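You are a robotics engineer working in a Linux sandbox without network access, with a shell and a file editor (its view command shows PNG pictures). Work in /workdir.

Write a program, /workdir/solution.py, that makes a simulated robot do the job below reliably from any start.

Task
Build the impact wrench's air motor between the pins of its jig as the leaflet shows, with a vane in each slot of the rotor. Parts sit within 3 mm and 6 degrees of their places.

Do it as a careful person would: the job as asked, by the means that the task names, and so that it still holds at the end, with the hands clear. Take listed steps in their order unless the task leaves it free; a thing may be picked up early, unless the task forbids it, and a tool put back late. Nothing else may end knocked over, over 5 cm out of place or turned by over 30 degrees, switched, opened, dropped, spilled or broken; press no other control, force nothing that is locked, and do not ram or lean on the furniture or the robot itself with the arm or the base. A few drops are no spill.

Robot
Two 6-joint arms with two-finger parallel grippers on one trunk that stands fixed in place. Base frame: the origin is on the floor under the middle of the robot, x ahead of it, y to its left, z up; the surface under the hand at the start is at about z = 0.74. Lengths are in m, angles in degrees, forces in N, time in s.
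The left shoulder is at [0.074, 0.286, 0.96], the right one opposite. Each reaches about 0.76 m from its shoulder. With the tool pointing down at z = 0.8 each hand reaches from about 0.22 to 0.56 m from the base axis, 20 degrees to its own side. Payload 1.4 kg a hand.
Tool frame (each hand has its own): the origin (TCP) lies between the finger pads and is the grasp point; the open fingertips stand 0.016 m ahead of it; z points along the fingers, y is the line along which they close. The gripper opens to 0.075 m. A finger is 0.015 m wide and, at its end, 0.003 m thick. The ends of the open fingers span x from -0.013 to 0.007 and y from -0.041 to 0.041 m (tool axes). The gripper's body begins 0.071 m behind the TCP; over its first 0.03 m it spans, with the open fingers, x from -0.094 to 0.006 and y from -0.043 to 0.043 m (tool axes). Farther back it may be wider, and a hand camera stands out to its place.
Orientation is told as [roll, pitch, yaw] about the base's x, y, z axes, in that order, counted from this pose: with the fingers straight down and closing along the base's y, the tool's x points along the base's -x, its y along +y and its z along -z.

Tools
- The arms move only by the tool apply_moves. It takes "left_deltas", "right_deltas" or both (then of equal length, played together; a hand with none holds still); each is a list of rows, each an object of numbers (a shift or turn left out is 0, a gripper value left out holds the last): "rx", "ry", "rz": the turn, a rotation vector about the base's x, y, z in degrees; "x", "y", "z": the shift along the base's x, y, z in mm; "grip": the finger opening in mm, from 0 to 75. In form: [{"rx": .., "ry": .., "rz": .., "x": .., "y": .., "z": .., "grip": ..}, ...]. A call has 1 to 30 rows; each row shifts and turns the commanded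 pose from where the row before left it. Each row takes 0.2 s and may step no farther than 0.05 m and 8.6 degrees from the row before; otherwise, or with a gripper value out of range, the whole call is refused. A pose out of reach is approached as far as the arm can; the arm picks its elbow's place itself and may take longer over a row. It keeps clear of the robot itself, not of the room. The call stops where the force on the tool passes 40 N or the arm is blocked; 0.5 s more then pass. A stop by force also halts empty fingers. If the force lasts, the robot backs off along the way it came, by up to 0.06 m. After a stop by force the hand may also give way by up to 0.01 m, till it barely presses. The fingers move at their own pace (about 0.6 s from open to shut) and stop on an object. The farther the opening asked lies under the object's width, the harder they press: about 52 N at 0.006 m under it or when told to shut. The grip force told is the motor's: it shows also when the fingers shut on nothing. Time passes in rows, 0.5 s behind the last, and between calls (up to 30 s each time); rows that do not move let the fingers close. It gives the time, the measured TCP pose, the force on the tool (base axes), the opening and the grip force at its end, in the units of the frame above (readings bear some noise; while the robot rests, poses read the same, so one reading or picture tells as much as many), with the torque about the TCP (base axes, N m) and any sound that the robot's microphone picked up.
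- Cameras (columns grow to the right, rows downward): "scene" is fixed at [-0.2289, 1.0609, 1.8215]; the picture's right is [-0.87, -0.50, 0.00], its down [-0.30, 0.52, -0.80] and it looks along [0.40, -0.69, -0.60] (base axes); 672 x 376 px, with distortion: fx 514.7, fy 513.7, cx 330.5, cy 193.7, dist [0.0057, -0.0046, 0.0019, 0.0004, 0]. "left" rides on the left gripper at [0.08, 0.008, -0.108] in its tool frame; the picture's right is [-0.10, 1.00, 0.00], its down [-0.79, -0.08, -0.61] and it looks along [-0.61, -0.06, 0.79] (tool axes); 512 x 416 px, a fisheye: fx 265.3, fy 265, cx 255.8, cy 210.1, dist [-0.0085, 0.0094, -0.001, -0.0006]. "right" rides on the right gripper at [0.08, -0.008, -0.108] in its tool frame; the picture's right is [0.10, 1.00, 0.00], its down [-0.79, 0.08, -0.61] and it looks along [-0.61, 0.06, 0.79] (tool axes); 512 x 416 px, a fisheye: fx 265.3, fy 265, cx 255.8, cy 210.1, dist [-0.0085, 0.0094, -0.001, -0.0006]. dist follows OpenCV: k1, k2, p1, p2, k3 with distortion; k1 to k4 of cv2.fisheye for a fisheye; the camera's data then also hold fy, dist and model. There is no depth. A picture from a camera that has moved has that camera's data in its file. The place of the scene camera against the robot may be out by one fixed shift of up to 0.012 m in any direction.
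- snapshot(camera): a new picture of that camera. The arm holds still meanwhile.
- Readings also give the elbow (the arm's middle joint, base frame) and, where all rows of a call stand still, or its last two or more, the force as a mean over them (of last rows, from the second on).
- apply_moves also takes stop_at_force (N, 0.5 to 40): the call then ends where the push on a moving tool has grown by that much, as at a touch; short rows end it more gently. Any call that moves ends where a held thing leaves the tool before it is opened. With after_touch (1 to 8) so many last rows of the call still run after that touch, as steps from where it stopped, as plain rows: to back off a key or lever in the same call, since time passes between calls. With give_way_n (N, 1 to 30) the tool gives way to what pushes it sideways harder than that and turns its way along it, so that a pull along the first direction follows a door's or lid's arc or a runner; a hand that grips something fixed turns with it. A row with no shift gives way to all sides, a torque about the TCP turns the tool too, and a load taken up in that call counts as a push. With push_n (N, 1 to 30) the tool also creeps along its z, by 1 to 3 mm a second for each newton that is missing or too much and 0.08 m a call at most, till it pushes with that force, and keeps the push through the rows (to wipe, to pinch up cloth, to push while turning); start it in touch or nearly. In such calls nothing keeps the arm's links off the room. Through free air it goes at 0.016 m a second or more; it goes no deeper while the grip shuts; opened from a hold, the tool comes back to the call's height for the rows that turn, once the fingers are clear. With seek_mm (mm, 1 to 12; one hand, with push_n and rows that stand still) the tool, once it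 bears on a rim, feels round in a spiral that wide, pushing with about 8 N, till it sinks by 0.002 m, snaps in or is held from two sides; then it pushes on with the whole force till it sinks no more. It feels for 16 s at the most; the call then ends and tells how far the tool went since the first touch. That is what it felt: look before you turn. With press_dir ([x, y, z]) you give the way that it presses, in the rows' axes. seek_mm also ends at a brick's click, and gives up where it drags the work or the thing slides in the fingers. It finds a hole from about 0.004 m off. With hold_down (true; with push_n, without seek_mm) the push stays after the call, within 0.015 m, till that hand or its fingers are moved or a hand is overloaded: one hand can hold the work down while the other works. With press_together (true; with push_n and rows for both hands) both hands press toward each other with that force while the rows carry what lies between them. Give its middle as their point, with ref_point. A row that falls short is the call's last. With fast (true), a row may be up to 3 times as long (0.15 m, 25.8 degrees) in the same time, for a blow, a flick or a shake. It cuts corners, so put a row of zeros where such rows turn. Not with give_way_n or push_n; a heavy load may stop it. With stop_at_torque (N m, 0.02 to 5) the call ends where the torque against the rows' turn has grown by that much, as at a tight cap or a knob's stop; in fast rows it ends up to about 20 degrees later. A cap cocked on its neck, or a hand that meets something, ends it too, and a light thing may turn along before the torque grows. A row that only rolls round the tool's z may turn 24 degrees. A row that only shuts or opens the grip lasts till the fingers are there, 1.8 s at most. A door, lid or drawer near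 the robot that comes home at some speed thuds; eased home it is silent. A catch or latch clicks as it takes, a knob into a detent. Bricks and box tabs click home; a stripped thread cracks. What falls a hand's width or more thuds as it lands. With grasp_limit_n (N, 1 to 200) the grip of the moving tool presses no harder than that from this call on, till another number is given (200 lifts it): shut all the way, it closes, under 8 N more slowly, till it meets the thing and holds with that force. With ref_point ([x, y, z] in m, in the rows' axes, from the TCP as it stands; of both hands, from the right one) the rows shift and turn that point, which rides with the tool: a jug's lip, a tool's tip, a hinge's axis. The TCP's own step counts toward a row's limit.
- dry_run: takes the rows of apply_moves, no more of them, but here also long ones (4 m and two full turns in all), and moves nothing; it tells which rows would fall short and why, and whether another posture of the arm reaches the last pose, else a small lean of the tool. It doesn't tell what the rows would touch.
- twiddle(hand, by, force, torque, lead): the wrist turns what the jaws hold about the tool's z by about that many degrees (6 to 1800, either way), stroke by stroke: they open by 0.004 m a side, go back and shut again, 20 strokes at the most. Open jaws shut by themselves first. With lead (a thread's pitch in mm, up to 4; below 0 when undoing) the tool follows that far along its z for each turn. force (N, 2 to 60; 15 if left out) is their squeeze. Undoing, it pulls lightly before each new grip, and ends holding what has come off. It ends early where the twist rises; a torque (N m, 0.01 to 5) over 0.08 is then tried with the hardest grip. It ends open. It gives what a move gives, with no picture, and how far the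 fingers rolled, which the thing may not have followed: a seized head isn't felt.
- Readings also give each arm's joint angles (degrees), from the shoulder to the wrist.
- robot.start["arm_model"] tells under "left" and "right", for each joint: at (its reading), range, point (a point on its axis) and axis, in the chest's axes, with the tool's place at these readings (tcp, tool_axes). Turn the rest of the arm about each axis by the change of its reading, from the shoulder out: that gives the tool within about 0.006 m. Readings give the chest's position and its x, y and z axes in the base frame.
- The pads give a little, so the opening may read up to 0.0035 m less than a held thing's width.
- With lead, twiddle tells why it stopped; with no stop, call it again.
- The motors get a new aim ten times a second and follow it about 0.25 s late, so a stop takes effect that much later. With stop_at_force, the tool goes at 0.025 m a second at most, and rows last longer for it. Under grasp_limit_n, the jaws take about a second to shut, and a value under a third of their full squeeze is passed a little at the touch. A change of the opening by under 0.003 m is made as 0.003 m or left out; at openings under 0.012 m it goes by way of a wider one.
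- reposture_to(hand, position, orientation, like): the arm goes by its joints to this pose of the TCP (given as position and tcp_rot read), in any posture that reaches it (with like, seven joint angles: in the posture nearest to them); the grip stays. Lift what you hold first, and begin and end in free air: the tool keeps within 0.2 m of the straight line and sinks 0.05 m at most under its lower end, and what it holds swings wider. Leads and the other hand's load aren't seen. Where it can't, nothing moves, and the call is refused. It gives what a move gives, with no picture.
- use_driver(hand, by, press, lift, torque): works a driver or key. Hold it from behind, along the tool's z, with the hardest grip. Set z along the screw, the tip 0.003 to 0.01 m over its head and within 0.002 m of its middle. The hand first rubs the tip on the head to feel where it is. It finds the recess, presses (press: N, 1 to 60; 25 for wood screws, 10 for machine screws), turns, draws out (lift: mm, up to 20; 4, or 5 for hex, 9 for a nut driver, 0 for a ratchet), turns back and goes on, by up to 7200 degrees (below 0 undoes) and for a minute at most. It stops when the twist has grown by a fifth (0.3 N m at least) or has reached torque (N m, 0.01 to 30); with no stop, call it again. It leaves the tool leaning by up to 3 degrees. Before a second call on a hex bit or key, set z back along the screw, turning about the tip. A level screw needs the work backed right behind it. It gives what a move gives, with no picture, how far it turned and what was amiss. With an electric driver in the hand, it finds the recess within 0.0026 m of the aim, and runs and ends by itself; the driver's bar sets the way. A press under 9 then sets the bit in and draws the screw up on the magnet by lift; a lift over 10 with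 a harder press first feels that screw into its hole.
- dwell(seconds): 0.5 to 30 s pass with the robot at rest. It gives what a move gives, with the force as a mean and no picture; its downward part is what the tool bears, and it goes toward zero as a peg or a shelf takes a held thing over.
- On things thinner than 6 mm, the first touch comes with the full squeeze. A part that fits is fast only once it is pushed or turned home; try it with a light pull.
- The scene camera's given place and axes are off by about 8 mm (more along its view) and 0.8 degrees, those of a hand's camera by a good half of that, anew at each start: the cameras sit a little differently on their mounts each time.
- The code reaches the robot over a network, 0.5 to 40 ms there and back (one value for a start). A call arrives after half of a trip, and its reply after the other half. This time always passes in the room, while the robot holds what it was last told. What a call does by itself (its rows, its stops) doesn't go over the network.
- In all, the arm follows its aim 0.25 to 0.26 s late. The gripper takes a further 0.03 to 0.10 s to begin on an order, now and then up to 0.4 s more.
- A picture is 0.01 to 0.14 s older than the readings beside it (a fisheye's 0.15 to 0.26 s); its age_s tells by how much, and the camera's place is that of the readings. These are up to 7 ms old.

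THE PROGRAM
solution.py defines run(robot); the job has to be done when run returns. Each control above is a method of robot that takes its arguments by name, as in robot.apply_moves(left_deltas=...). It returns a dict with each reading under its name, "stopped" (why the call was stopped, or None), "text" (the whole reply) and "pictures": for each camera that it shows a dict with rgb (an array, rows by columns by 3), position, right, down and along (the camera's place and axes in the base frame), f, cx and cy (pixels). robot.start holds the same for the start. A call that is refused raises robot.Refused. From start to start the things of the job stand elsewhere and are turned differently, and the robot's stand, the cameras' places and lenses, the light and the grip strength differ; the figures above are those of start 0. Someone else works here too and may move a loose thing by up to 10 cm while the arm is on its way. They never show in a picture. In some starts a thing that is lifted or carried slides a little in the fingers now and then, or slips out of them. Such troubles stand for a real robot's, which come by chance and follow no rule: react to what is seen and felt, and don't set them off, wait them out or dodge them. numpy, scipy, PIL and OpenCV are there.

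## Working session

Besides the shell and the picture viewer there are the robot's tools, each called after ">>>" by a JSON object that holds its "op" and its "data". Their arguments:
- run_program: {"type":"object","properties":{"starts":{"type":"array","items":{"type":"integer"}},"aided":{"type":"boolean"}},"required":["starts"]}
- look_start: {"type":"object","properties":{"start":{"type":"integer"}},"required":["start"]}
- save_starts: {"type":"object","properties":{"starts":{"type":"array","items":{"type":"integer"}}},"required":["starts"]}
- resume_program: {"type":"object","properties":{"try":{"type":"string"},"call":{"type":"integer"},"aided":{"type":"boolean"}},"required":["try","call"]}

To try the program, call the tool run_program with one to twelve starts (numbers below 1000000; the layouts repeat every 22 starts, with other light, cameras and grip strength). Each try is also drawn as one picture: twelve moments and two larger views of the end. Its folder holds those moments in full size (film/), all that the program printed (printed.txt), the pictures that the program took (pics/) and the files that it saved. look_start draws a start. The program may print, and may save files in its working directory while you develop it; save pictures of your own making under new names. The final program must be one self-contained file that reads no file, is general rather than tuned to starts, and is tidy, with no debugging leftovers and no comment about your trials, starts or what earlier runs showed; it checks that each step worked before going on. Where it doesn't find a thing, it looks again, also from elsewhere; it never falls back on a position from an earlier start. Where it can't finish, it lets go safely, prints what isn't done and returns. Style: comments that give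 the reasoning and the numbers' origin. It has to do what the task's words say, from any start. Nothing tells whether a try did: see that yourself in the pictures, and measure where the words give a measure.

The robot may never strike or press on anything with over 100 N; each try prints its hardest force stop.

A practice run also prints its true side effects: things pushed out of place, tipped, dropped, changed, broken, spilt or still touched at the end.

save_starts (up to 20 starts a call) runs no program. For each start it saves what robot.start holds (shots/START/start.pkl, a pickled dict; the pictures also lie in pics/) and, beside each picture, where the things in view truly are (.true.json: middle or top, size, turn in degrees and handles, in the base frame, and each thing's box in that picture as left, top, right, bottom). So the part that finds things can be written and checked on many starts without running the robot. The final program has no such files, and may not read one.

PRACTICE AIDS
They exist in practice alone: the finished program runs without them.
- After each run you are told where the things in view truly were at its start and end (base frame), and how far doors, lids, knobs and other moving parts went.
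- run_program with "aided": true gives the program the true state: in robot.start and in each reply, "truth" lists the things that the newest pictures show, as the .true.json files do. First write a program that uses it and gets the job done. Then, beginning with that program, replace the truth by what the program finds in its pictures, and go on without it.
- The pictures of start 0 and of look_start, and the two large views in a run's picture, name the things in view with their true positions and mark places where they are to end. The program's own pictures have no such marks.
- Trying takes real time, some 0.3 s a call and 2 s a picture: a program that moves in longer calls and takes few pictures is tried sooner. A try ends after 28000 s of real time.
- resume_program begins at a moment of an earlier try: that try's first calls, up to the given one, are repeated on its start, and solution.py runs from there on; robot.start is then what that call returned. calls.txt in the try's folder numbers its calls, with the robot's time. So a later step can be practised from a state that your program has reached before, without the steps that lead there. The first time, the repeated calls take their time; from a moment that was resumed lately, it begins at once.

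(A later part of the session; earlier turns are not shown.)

```bash
cd /workdir && cat build.sh && wc -l src/* && cat dev/ed.py && cat src/90_job*
```

```text
#!/bin/bash
# build.sh [final | extra files]
cd /workdir
if [ "$1" = final ]; then cat src/*.py > solution.py; else cat src/*.py "$@" dev/hooks.py > solution.py; fi
python -m py_compile solution.py
    79 src/10_geom.py
   126 src/20_shapes.py
   251 src/25_parts.py
   314 src/30_view.py
    63 src/40_chain.py
   194 src/50_arm.py
   225 src/60_find.py
   314 src/70_bench.py
   274 src/80_moves.py
   314 src/90_job.py
  2154 total
def sub(p,a,b):
    import glob
    p=glob.glob(f'/workdir/src/{p}*')[0] if '/' not in p else p
    s=open(p).read(); assert s.count(a)==1,(p,a,s.count(a)); open(p,'w').write(s.replace(a,b))
def cut(p,a,b,new):
    import glob
    p=glob.glob(f'/workdir/src/{p}*')[0] if '/' not in p else p
    s=open(p).read(); assert s.count(a)==1,(p,a,s.count(a)); i=s.index(a); j=s.index(b,i+len(a)) if b else len(s); open(p,'w').write(s[:i]+new+s[j:])


# ---------------------------------------------------------------- the job

SLOTS = range(0, 360, 60)  # the slots' headings in the rotor's frame
WAYS = (30, -30, 90, -90, 150, -150)  # and in the room, as the leaflet shows them; the roomiest first
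# A vane is let go at one of these depths, as the shaft and the pins allow; at the last, the fingertips are just over the rotor.
# It drops the rest of the way, and the farther that is, the more it may bounce outward.
VANE_DEPTHS = np.array([15, 19, 22, 25])


def room_in_slot(way):
    """How much play a vane has between the hub and the cylinder's wall, in a slot with this heading."""
    return Cylinder.BORE + Cylinder.BORE_AT[1] * np.cos(np.radians(way)) - Rotor.SLOT_R - 2 * Vane.HALF_X


def in_slot(way, depth, flip):
    """A vane's pose over the rotor's origin, with its lower end at the hub.
    Where there is room, its top leans outward, which keeps the fingers off the shaft."""
    corner = Pose(Rotor.SLOT_R * EX + EZ * (Rotor.HEIGHT - depth), turn(EY * (5 if room_in_slot(way) > 3 else 0)))
    return upright((0, 0, 0), way) @ corner @ upright(Vane.HALF_X * EX, flip)


class Job(Handling):
    def __init__(self, robot):
        super().__init__(robot)
        self.stack = [self.black, self.cylinder, self.rotor, self.bronze]  # in the leaflet's order
        self.off_hub = dict.fromkeys(SLOTS)  # how far each slot's vane lies out; None while it has none
        self.setbacks, self.push_backs = dict.fromkeys(WAYS, 0), 0
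        self.move = None  # the latest one
        self.in_doubt = True

    @property
    def empty(self):
        return [slot for slot in SLOTS if self.off_hub[slot] is None]

    def missing(self):
        """What is left to do, in order."""
        names = [part.shape.NAME for part in self.stack if part.holder is not self.jig]
        return names[:-1] + ["vane"] * len(self.empty) + names[-1:]

    def step(self):
        if self.in_doubt:
            self.take_stock()
            return
        part = next(part for part in self.stack if part.holder is not self.jig)
        if part is self.rotor:
            self.fit_rotor()
        elif part is not self.bronze:
            self.fit_ring(part)
        elif self.strays():
            self.push_back(self.strays()[0])
        elif self.empty:
            self.fit_next_vane()
        elif self.ready_to_close():
            self.fit_ring(part)

    def take_stock(self):
        """Finds out afresh whether the part last handled is in the jig, and where the rest is."""
        if self.move:
            self.move.arm.failed_at.append(self.move.arm.goal)
        self.free_hands()
        if self.move and self.move.thing in self.stack:
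            part, views = self.move.thing, []
            part.holder = None
            while len(views) < 2 and not part.holder:
                views.append(self.inspect(np.zeros(3), views))
                self.see_seated(views[-1], part)
        if self.move and self.rotor.holder and self.move.thing is not self.bronze:
            self.check_slots(SLOTS, [])
        self.move = None
        self.survey()
        self.in_doubt = False

    def free_hands(self):
        """A rotor that was being turned stays in the jig; a vane, which would fall over on the table, goes back into the rack."""
        move = self.move
        if move:
            self.picture(move.arm)
        if not (move and move.arm.held):
            return
        thing = move.thing
        if thing in self.vanes and thing.pose.tilt < 10:
            rim = Pose(np.r_[thing.seat[:2], Rack.HEIGHT])
            with suppress(Trouble):
                self.put_in(move, self.rack, rim.moved(EZ * 25), [(self.enter, rim, (0.6, 0.3), crosswise, lengthwise), (self.seat, Pose(thing.seat))])
                thing.holder = self.rack
        if thing.holder:
            self.let_go(move)
        elif move.arm.held:
            spot = next(iter(self.free_spots(35, thing.pose.p, 1)), thing.pose.p)
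            self.set_down(move, on_table(thing.shape, Pose(spot, thing.pose.R)))

    def take(self, move, name):
        if not move:
            raise Trouble(f"no hand can bring the {name} to its place")
        self.move = move
        self.pick(move)

    def fetch(self, part, grasps_at, goals, worths=0.0):
        """Takes up a part for one of these goals; where no single move will do, it is first set down anew."""
        for _ in range(3):
            move = self.plan(part, grasps_at(part.pose), goals, worths)
            if move:
                break
            self.rearrange(part, grasps_at, goals)
        self.take(move, part.shape.NAME)
        return move

    def rearrange(self, part, grasps_at, goals):
        """Turns a part on the table, or moves it to a free place, to where a hand gets it better.
        A rotor or a vane that lies stays so, since it would hardly stand; a ring is stood up."""
        stays = not isinstance(part.shape, Ring) and part.pose.tilt > 20
        lies = stays or part.pose.tilt > 50
        flat = turn_onto(part.pose.R[:, 2], unit(part.pose.R[:, 2] * [1, 1, 0]) if stays else EZ) @ part.pose.R
        if part in self.vanes and abs(flat[2, 0]) > 0.7:  # on its edge; set down aslant, it falls flat
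            flat = flat @ turn(EZ * 40)
        spots = self.free_spots(42, -EX * 130, 10 if stays else 4) if lies else [part.pose.p] + self.free_spots(42, part.pose.p, 2)
        stops = [on_table(part.shape, Pose(spot, turn(EZ * yaw) @ flat) @ Pose(-EZ * part.shape.HEIGHT / 2))
                 for spot in spots for yaw in range(0, 360, 15 if stays else 45)]
        move = None
        for grasps in lying_grasps(part.shape, part.pose) if lies else [grasps_at(part.pose)]:
            move = move or stops and self.plan_stopover(part, grasps, stops, grasps_at(stops[0]), goals)
        self.take(move, part.shape.NAME)
        self.set_down(move, move.goal)
        if part in self.vanes:
            self.find_vane(part, [part.pose @ Pose(EZ * Vane.HEIGHT / 2)])
        elif not self.see(self.look(move.arm), part, 8, 180):
            raise Trouble(f"the {part.shape.NAME} didn't stay where it was put")

    def put_in(self, move, base, above, stages):
        """Carries the held thing to a pose above its place, and takes it through the stages of going in."""
        for tries_left in (2, 1, 0):
            try:
                self.travel(move.arm, base.pose @ above @ move.thing.grip.inv())
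                self.look(move.arm)
                for stage, *arguments in stages:
                    stage(move.arm, base, *arguments)
                return
            except Trouble:
                if not (tries_left and move.arm.held):
                    raise

    def leave(self, move):
        self.let_go(move)
        move.thing.pose = move.goal
        if not self.see_seated(self.look(move.arm), move.thing, 15):
            raise Trouble(f"the {move.thing.shape.NAME} is not to be seen at its place")

    def fit_ring(self, ring):
        # The leaflet has the cylinder's thick wall on the label's side.
        goals = [upright(ring.seat, yaw) for yaw in range(-90, 270, ring.shape.SYMMETRY)]
        move = self.fetch(ring, lambda pose: ring_grasps(ring.shape), goals)
        rim = Pose(EZ * Jig.PIN_TOP, move.goal.R)
        self.put_in(move, self.jig, rim.moved(EZ * 12), [(self.enter, rim, (0.6, 0.6), twist, spiral), (self.seat, move.goal)])
        self.leave(move)

    def fit_rotor(self):
        """Its body goes into the middle of the bore, then its stub into the black plate."""
        yaws = np.arange(0, 360, 10)
        move = self.fetch(self.rotor, shaft_grasps, [upright(self.rotor.seat, yaw) for yaw in yaws], 8 * (yaws % 60 == WAYS[0]))
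        rim = move.goal.moved(EX * Cylinder.BORE_AT[1] + EZ * Cylinder.HEIGHT)
        self.put_in(move, self.jig, rim.moved(EZ * (Jig.PIN_TOP + 10 - ON_CYLINDER)),
                    [(self.enter, rim, (1, 1), spiral), (self.seat, rim.moved(-EZ * 20)),
                     (self.enter, move.goal.moved(EZ * Rotor.STUB), (0.5, 0.5), spiral), (self.seat, move.goal)])
        self.leave(move)

    def turn_rotor(self, angle):
        """By this angle or, where no hand can do that in one go, by a part of it."""
        rotor, shares = self.rotor, np.array([1, 0.5, 0.25])
        goals = [rotor.pose.moved(by=EZ * share * np.clip(angle, -70, 70)) for share in shares]
        move = self.plan(rotor, shaft_grasps(rotor.pose), goals, 30 * shares)
        if not move:
            raise Trouble("no hand can turn the rotor")
        self.move, angle = move, wrap(move.goal.yaw - rotor.pose.yaw)
        self.close_on(move)
        start = move.arm.goal @ rotor.grip
        # The vanes creep outward the less, the brisker the turn. They trail askew; a little too far and back straightens them.
        beyond = angle + 3 * np.sign(angle)
        steps = [*np.linspace(0, beyond, 2 + int(abs(beyond) / 8)), beyond, beyond, angle]
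        move.arm.move(*(start.moved(by=EZ * step) @ rotor.grip.inv() for step in steps), turning=8.3)
        self.leave(move)

    def bring_slot(self, slots, way, within):
        """Turns the rotor till one of these slots has this heading in the room; tells which one."""
        for attempt in range(12):
            slot = min(slots, key=lambda slot: abs(wrap(way - self.rotor.pose.yaw - slot)))
            angle = wrap(way - self.rotor.pose.yaw - slot)
            if abs(angle) < within + min(0.5 * attempt, 2):
                return slot
            self.turn_rotor(angle)
        raise Trouble("the rotor doesn't follow the hand")

    def plan_vane(self, vane, way):
        """Into a slot with this heading in the room. Depth counts the more, the more room there is to bounce."""
        goals = [Pose(self.rotor.pose.p) @ in_slot(way, depth, flip) for depth in VANE_DEPTHS for flip in (0, 180)]
        grasps = vane_grasps(35 if abs(wrap(way - 90, 180)) < 30 else 50)  # from the side, a low hand hides too much of the rotor
        return self.plan(vane, grasps, goals, 0.7 * min(room_in_slot(way), 5) * VANE_DEPTHS.repeat(2))

    def choose_slot(self, vane):
        """Vanes creep outward as the rotor turns, so it is turned only when no empty slot suits a hand where it is."""
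        turns = lambda way, slot: round(abs(wrap(way - self.rotor.pose.yaw - slot)) / 60)
        for _, _, way, slot in sorted((turns(way, slot) + self.setbacks[way], WAYS.index(way), way, slot) for way in WAYS for slot in self.empty):
            if self.plan_vane(vane, way):
                self.bring_slot([slot], way, 3.5)
                move = self.plan_vane(vane, self.rotor.pose.yaw + slot)
                if move:
                    return move, way, slot
        raise Trouble("no hand can bring the vane to a slot")

    def fit_next_vane(self):
        """It goes to the end of the queue, so that the others come first if this one gives trouble."""
        if not self.vanes:
            raise Trouble("a vane is not to be found")
        vane = self.vanes.pop(0)
        self.vanes.append(vane)
        if not vane.pose:
            spots = likely_spots(self.overview, vane.shape, self.known())
            self.find_vane(vane, sorted(spots, key=lambda spot: np.linalg.norm((spot.p - vane.last.p)[:2])))
        move, slot = self.fit_standing_vane(vane) if vane.pose.tilt < 10 else self.fit_lying_vane(vane)
        self.let_go(move)
        vane.lose()
        self.check_slots([slot], [self.look(move.arm)])
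        if slot in self.empty:
            raise Trouble("the vane is not to be seen in its slot")
        self.vanes.remove(vane)

    def fit_standing_vane(self, vane):
        rotor = self.rotor
        move, way, slot = self.choose_slot(vane)
        goal = upright(rotor.pose.p, rotor.pose.yaw).inv() @ move.goal
        self.take(move, "vane")
        play = min(room_in_slot(way) / 2, 2)
        rim = goal.moved(play * level(slot) + EZ * (Rotor.HEIGHT - goal.p[2]))
        patterns = (crosswise, lengthwise) if play > 1 else (lengthwise, crosswise)
        self.setbacks[way] += 1
        self.put_in(move, rotor, rim.moved(EZ * 25), [(self.enter, rim, (min(play, 1), 0.3), *patterns), (self.seat, rim.moved(-EZ * 13)),
                                                     (self.lower, goal.moved(-1.5 * level(slot)))])  # so that it surely meets the hub
        self.setbacks[way] -= 1
        return move, slot

    def fit_lying_vane(self, vane):
        """Lying flat, it can only be had by its edges. The hand takes it leaning backward as far as the table lets it,
        and brings it upright by leaning forward. A finger then goes between it and the shaft, so it needs a roomy slot."""
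        rotor, way = self.rotor, min(WAYS[:2], key=self.setbacks.get)
        self.setbacks[way] += 1
        slot = self.bring_slot(self.empty, way, 3.5)
        rims = [upright((0, 0, 0), slot) @ upright((Rotor.SLOT_R + Vane.HALF_X + 0.7 * room_in_slot(way), 0, Rotor.HEIGHT), flip) for flip in (0, 180)]
        base = upright(rotor.pose.p, rotor.pose.yaw)
        move = self.fetch(vane, lambda pose: lying_vane_grasps(pose, [180], [-30], [-13]), [base @ rim.moved(-EZ * VANE_DEPTHS[0]) for rim in rims])
        goal = base.inv() @ move.goal
        # The low camera tells its place across the slot poorly; set on short of that, it slides in as the arm gives.
        rim = goal.moved(EZ * VANE_DEPTHS[0] + 3 * unit((goal @ move.grasp.p - goal.p) * [1, 1, 0]))
        self.put_in(move, rotor, rim.moved(EZ * 25), [(self.enter, rim, (1, 0.6), crosswise, lengthwise), (self.seat, goal)])
        self.setbacks[way] -= 1
        return move, slot

    def strays(self):
        """The slots whose vanes are nearly 3 mm from their place, 0.5 mm off the hub.
        To push one back lets the others creep, so the bound widens each time."""
        return [slot for slot in SLOTS if (self.off_hub[slot] or 0) > 3.3 + 0.15 * self.push_backs]

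    def push_back(self, slot):
        """The cylinder's thick wall does that, as the vane is turned there."""
        self.push_backs += 1
        self.bring_slot([slot], np.copysign(150, wrap(self.rotor.pose.yaw + slot)), 2)
        self.off_hub[slot] = 0

    def ready_to_close(self):
        """A last look at what the bronze plate is to cover."""
        self.bring_slot(SLOTS, WAYS[0], 2)
        self.check_slots(SLOTS, [])
        self.bring_slot(SLOTS, WAYS[0], 3)
        return not self.empty and not self.strays()

    def check_slots(self, slots, views):
        """Notes how the vanes lie in these slots. The shaft or a pin hides one of them from each side."""
        unseen, rotor = set(slots), self.rotor
        for k in range(9):
            if k in (5, 7):
                if unseen.isdisjoint(self.empty):  # a vane that has been seen is not worth a turn
                    return
                self.turn_rotor(25)
            if k == len(views):
                views.append(self.inspect(rotor.seat, views[-2:]))
            if not self.see(views[k], rotor):
                continue
            for slot in sorted(unseen):
                pose = rotor.pose @ upright((0, 0, 0), slot)
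                if slot_shows(views[k], pose, self.known(self.cylinder)):
                    unseen.remove(slot)
                    self.off_hub[slot] = vane_off_hub(views[k], pose)
            if not unseen:
                return
        raise Trouble("the rotor's slots are not to be seen")


def run(robot):
    job, troubles = Job(robot), []
    while job.missing() and troubles.count(len(job.missing())) < 8:
        try:
            job.step()
        except (Trouble, robot.Refused) as trouble:
            print(f"{trouble}; looking again")
            troubles.append(len(job.missing()))
            job.in_doubt = True
    for last_step in [job.free_hands] + [arm.park for arm in job.arms]:
        for _ in range(3):
            try:
                last_step()
                break
            except (Trouble, robot.Refused) as trouble:
                print(trouble)
    print("not done: " + ", ".join(job.missing()) if job.missing() else "the air motor is built")
```

```bash
cd /workdir && cat src/80_moves*
```

```text
# ---------------------------------------------------------------- taking things up and setting them down

class Grasps:
    """Ways to hold a thing: tool poses (p, R) in its frame, and what each is worth beforehand.

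    `place` gives the middle of the pads' ends for each lean, as (back from the axis, height).
    `width` is what the fingers meet, `opening` how wide they come, `lift` how far up they are clear of it.
    """

    def __init__(self, shape, yaws, leans, places, width, opening, lift, frame=Pose()):
        rows = [(yaw, lean, *place) for yaw in yaws for lean in leans for place in places(lean)]
        self.yaw, self.lean, back, height = np.array(rows, float).T
        self.R = attitude(self.yaw, self.lean)
        self.p = np.outer(height, EZ) - back[:, None] * (attitude(self.yaw, 0) @ -EX) - PAD * self.R[..., 2]
        self.p, self.R = frame @ self.p, frame.R @ self.R
        clear = Hand(opening, whole=True).gap((shape.points - self.p[:, None]) @ self.R).min(1) > 1
        self.worth = np.where(clear, -0.15 * np.abs(self.lean - 15) - 0.5 * np.abs(back), -np.inf)
        self.width, self.opening, self.lift = width, opening, lift
        self.release = min(OPEN, max(width + 9, 13))  # under 12 mm the fingers go by way of a wider opening
        self.press = 0  # how much lower the hand is sent before it shuts

    def tools(self, pose, which):
        return pose @ self.p[which], pose.R @ self.R[which]

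    def holds(self, arm):
        """The pads give a little, so the opening reads less than the width."""
        return max(self.width - 3.5, 0.8) < arm.opening < self.width + 1


def tip_drop(lean):
    """How far the fingers' lowest corner lies below the middle of the pads' ends."""
    return 5 * np.cos(np.radians(lean)) + 6.5 * np.abs(np.sin(np.radians(lean)))


def ring_grasps(shape):
    """Across the outside, away from the notches; an end plate with the fingertips 2 mm above its underside."""
    yaws = [yaw for yaw in range(0, 360, 6) if abs(wrap(yaw - 90, 180)) > 27]
    places = lambda lean: [(0, max(2 + tip_drop(lean), shape.HEIGHT - 13))]
    grasps = Grasps(shape, yaws, range(0, 51, 5), places, 2 * shape.RADIUS, OPEN, 35)
    grasps.worth -= 0.2 * np.maximum(np.abs(wrap(grasps.yaw, 180)) - 40, 0)  # a notch shows best when it faces the camera
    grasps.worth -= np.maximum(grasps.lean - 40, 0)  # leaning farther, the camera gets too low to see the top
    return grasps


def shaft_grasps(pose):
    """Of a rotor that stands, all round; of one that lies, with the fingers closing level."""
    yaws, leans = range(0, 360, 10), range(0, 51, 5)
    if pose.tilt > 20:
        yaws, leans = [heading(-pose.R[2])], range(40, 66, 5)
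    grasps = Grasps(Rotor(), yaws, leans, lambda lean: [(0, 52)], 2 * Rotor.SHAFT_R, 34, 30)
    grasps.worth -= np.maximum(grasps.lean - 45, 0)  # leaning farther, the camera gets too low to see into the cylinder
    return grasps


def lying_grasps(shape, pose):
    """Of a round thing that lies: from above, either way round, with the pads' ends a little past its axis.
    First by the body; a rotor then by the shaft, for when its body lies against something; last from aslant, which reaches farther."""
    if isinstance(shape, Vane):
        yield lying_vane_grasps(pose, [0, 180], range(-50, 51, 5), (-13, 0, 13))
        yield lying_vane_grasps(pose, [90, 270], range(-50, 51, 5), (-4, 0, 4))
        return
    leans = [side * lean for side in (1, -1) for lean in range(40, 141, 5)]
    holds = [(shape.RADIUS, 2, (14, 20, 26), 24, 45)]
    if isinstance(shape, Rotor):
        holds += [(Rotor.SHAFT_R, 5, (52,), 24, 35), (Rotor.SHAFT_R, 1, (52,), 9, 35)]
    for rolls in ([0], [-15, 15], [-30, 30]):
        for radius, past, heights, spare, lift in holds:
            places = lambda lean: [(-past * np.sign(lean), height) for height in heights]
            yaws = heading(pose.R[2]) + np.add.outer([0, 180], rolls).ravel()
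            grasps = Grasps(shape, yaws, leans, places, 2 * radius, min(OPEN, 2 * radius + spare), lift)
            grasps.worth += 0.15 * (np.abs(grasps.lean - 15) - np.abs(np.abs(grasps.lean) - 90))
            yield grasps


def vane_grasps(most_lean):
    """By the faces, at the top, so that most of it can go into its slot."""
    places = lambda lean: [(back, Vane.HEIGHT - 5) for back in (-4.5, -3, -1.5, 0, 1.5, 3)]
    return Grasps(Vane(), [0, 180], range(5, most_lean + 1, 5), places, 2 * Vane.HALF_Y, 24, 28)


def lying_vane_grasps(pose, yaws, leans, backs):
    """The yaws count from the way that its lower end points. It may be only 3 mm high, so the fingertips are pressed onto what it lies on."""
    corners = pose @ Vane().solids[0].corners
    under = upright(np.r_[corners.mean(0)[:2], corners[:, 2].min()], heading(-pose.R[:, 2]))
    width = np.ptp(corners @ level(under.yaw + yaws[0] + 90))
    places = lambda lean: [(back, 1.2 + tip_drop(lean)) for back in backs]
    grasps = Grasps(Vane(), yaws, leans, places, width, max(width + 8, 14), 25, pose.inv() @ under)
    grasps.release, grasps.press = max(width + 3, 13), 6
    return grasps


class Move:
    """A plan: this arm takes the thing with the tool at `grasp` in the thing's frame, and brings it to `goal`."""

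    def __init__(self, arm, thing, grasps, which, goal, merit):
        self.arm, self.thing, self.grasps, self.goal, self.merit = arm, thing, grasps, goal, merit
        self.grasp = Pose(grasps.p[which], grasps.R[which])


class Handling(Bench):
    def rate(self, arm, thing, grasps, poses, which, openings, lift):
        """How well the grasps `which` (columns) suit a thing at each of some poses (rows)."""
        merits = np.full((len(poses), len(which)), -np.inf)
        if which.any():
            p, R = (np.concatenate(parts) for parts in zip(*(grasps.tools(pose, which) for pose in poses)))
            merits[:, which] = self.ease(arm, p, R, openings, [0, lift], self.known(thing)).reshape(len(poses), -1)
        return merits

    def taking(self, arm, thing, grasps, starts, which):
        """The camera, too, should have a free view of the thing."""
        merits = grasps.worth + self.rate(arm, thing, grasps, starts, which & (grasps.worth > -np.inf), [grasps.opening], grasps.lift + 10)
        eyes = grasps.p + grasps.R @ arm.mount.p
        return merits - [40 * hidden(start @ eyes, start @ (EZ * thing.shape.HEIGHT), self.known(thing), 0) for start in starts]

    def setting(self, arm, thing, grasps, goals, which):
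        lift = max(grasps.lift, OVER_ALL - (goals[0] @ thing.shape.points)[:, 2].min())
        return self.rate(arm, thing, grasps, goals, which, [grasps.width, grasps.release], 40 if thing.holder is self.jig else lift)

    def plan(self, thing, grasps, goals, worths=0.0):
        """The best move of a thing to one of these goals, or None."""
        # Away from the jig, heights are seen to some mm only.
        start, moves = max(thing.pose, on_table(thing.shape, thing.pose), key=lambda pose: pose.p[2]), []
        for arm in self.arms:
            taking = self.taking(arm, thing, grasps, [start], True)[0]
            merits = self.setting(arm, thing, grasps, goals, taking > -np.inf) + taking + np.reshape(worths, (-1, 1))
            goal, grasp = np.unravel_index(merits.argmax(), merits.shape)
            moves.append(Move(arm, thing, grasps, grasp, goals[goal], merits.max()))
        return max((move for move in moves if move.merit > -np.inf), key=lambda move: move.merit, default=None)

    def plan_stopover(self, thing, grasps, stops, later_grasps, goals):
        """A move to one of these poses on the table; best to one from which a single move leads to a goal."""
        onward = np.full(len(stops), -100.0)
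        for arm in self.arms:
            setting = self.setting(arm, thing, later_grasps, goals, later_grasps.worth > -np.inf).max(0)
            onward = np.maximum(onward, (self.taking(arm, thing, later_grasps, stops, setting > -np.inf) + setting).max(1))
        return self.plan(thing, grasps, stops, onward)

    def close_on(self, move):
        """Brings the fingers around a thing, looking at it on the way, and shuts them."""
        arm, thing, grasps = move.arm, move.thing, move.grasps
        planned, name = thing.pose, thing.shape.NAME
        self.travel(arm, (thing.pose @ move.grasp).moved(EZ * grasps.lift))
        arm.fingers(grasps.opening)
        for lift, within in ((10, 0), (0, 1.3), (0, 1.3), (0, 2), (0, 2.8), (None, 4)):
            view = self.look(arm)
            if not self.see(view, thing, 8 if lift else 4) or np.abs(thing.pose.minus(planned)).max() > 15:
                raise Trouble(f"the {name} is not where it was")
            # To follow a fallen thing's turn about its axis would only tilt the fingers' line.
            level_R = turn_onto(planned.R[:, 2], thing.pose.R[:, 2]) @ planned.R
            target = Pose(thing.pose.p, level_R if planned.tilt > 10 else thing.pose.R) @ move.grasp
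            miss = np.abs(target.minus(view.tool))
            if miss[:3].max() < within and miss[3:].max() < max(within, 3):
                break
            if lift is None or arm.reading.p[2] > arm.aim.p[2] + 9:
                raise Trouble(f"the hand doesn't get to the {name}")
            if lift:
                arm.move(target.moved(EZ * lift))
            else:
                arm.come_down(target)
        if grasps.press:
            arm.move(arm.goal.moved(-EZ * grasps.press), pace=2)
        for opening in (grasps.release, grasps.release, grasps.opening):  # fingers that stop short get a new try
            arm.fingers(0)
            if grasps.holds(arm):
                break
            arm.fingers(opening)
        else:
            raise Trouble(f"the fingers missed the {name}")
        # The pads have centred it between them.
        grip = view.tool.inv() @ thing.pose
        if grasps.press:  # and its underside is level with the fingertips
            grip = view.tool.moved(EZ * ((thing.pose @ thing.shape.points)[:, 2].min() - (view.tool @ Hand(0).points)[:, 2].min())).inv() @ thing.pose
        arm.held, arm.squeezed = thing, arm.opening
        thing.grip = grip.moved(-EY * (grip @ (EZ * (move.grasp @ (EZ * PAD))[2]))[1])

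    def pick(self, move):
        self.close_on(move)
        move.thing.holder = None
        move.arm.move(move.arm.goal.moved(EZ * (move.grasps.lift + 10)), pace=6)

    def let_go(self, move):
        arm, thing = move.arm, move.thing
        thing.pose, thing.grip, arm.held = arm.goal @ thing.grip, None, None
        arm.fingers(move.grasps.release)
        arm.move(arm.goal.moved(EZ * move.grasps.lift), pace=6)

    def set_down(self, move, pose):
        """On the table. The aim lies 3 mm too low, so that the thing surely bears on it."""
        arm, thing = move.arm, move.thing
        self.travel(arm, pose.moved(EZ * 15) @ thing.grip.inv())
        self.look(arm)
        arm.move(pose.moved(-EZ * 3) @ thing.grip.inv(), pace=3)
        self.let_go(move)
        thing.pose = pose

    def miss(self, arm, base, target, load_free=True):
        """How far the held thing is from a pose in the frame of the thing `base`, along that pose's axes."""
        view = self.look(arm, load_free)
        # A low hand may hide the rotor, whose place the jig tells as well.
        if not self.see(view, base) and not (base.holder and view.anchored):
            raise Trouble(f"the {base.shape.NAME} is not to be seen")
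        return ((base.pose @ target).inv() @ view.tool @ arm.held.grip).minus(Pose())

    def align(self, arm, base, target, within):
        """Brings the held thing to a pose in free air; `within` is what will do along its x and y."""
        slacks = []
        for attempt in range(6):
            arm.come_down(base.pose @ target @ arm.held.grip.inv())
            miss = self.miss(arm, base, target)
            if arm.reading.p[2] > arm.aim.p[2] + 5:  # in free air the tool comes to rest 4 mm above its aim at the most
                raise Trouble(f"the {arm.held.shape.NAME} bears on something")
            if (np.abs(miss) < np.r_[within, 1.5, 1, 1, 1.5] * (1 + 0.2 * attempt)).all():
                return
            slacks.append(arm.slack)
            arm.slack = np.mean(slacks, axis=0)  # part of each miss is chance, which the next one won't repeat
        if np.abs(miss).max() > 2.5:
            raise Trouble(f"the hand doesn't bring the {arm.held.shape.NAME} to its place")

    def lower(self, arm, base, target, wiggle=()):
        """Lowers the held thing to a pose; tells how far from that it stays, along the pose's axes.

        The arm gives by about 1 mm per newton up and down, so a thing that stands on a rim bears on it lightly,
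        and a wiggle (shifts along the thing's x and y, and turns about its z) lets it find the opening.
        An outstretched arm that gives also slides outward, by up to 0.8 mm for each mm.
        """
        steps = [(0, 0, 0), *wiggle, (0, 0, 0)]
        arm.move(*(base.pose @ target @ upright((x, y, 0), yaw) @ arm.held.grip.inv() for x, y, yaw in steps), pace=4, turning=2)
        slack = arm.slack
        miss = self.miss(arm, base, target, load_free=False)[:3]
        arm.slack = slack  # what holds the thing back is no error of the arm's
        if np.hypot(*miss[:2]) > 4.5 + 0.6 * max(miss[2], 0):
            raise Trouble(f"the {arm.held.shape.NAME} has gone down beside its place")
        return miss

    def enter(self, arm, base, rim, within, *patterns):
        """Starts the held thing into an opening; `rim` is its pose where it meets that.
        Pictures tell least about the distance from the camera, so later tries aim a little nearer and farther."""
        for size, farther in ((4, 0), (5, -1.5), (6, 1.5)):
            sight = unit((base.pose @ rim.p - arm.goal @ arm.mount.p) * [1, 1, 0])
            aim = rim.moved(farther * sight @ base.pose.R)
            self.align(arm, base, aim.moved(EZ * 3), within)
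            slid = np.zeros(3)
            for wiggle in [np.zeros((0, 3))] + [pattern(size) for pattern in patterns]:
                miss = self.lower(arm, base, aim.moved(-EZ * 7), wiggle - slid)
                if miss[2] < 3.5:
                    return
                slid = miss * [1, 1, 0]
        raise Trouble(f"the {arm.held.shape.NAME} doesn't go in")

    def seat(self, arm, base, goal):
        """Lowers the held thing till it is at its goal; each further try aims lower, and so presses harder."""
        for beyond, wiggle in ((0, ()), (3, ()), (3, spiral(2.5)), (6, spiral(4))):
            if self.lower(arm, base, goal.moved(-EZ * beyond), wiggle)[2] < 2.5 + beyond:
                return
        raise Trouble(f"the {arm.held.shape.NAME} doesn't go down to its seat")


def spiral(size):
    """Friction and backlash swallow the first 2 mm of a wiggle."""
    return [(*(radius * level(36 * step)[:2]), 0.6 * radius * np.sin(0.4 * step))
            for step, radius in enumerate(np.linspace(1.5, size, int(10 * size)))]


def lengthwise(size):
    return [(x, 0, 0) for x, y, yaw in spiral(size)]


def crosswise(size):
    return [(0, y, 0) for x, y, yaw in spiral(size)]


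def twist(size):
    return [(0, 0, share * size) for share in (0.5, -0.5, 1, -1)]
```

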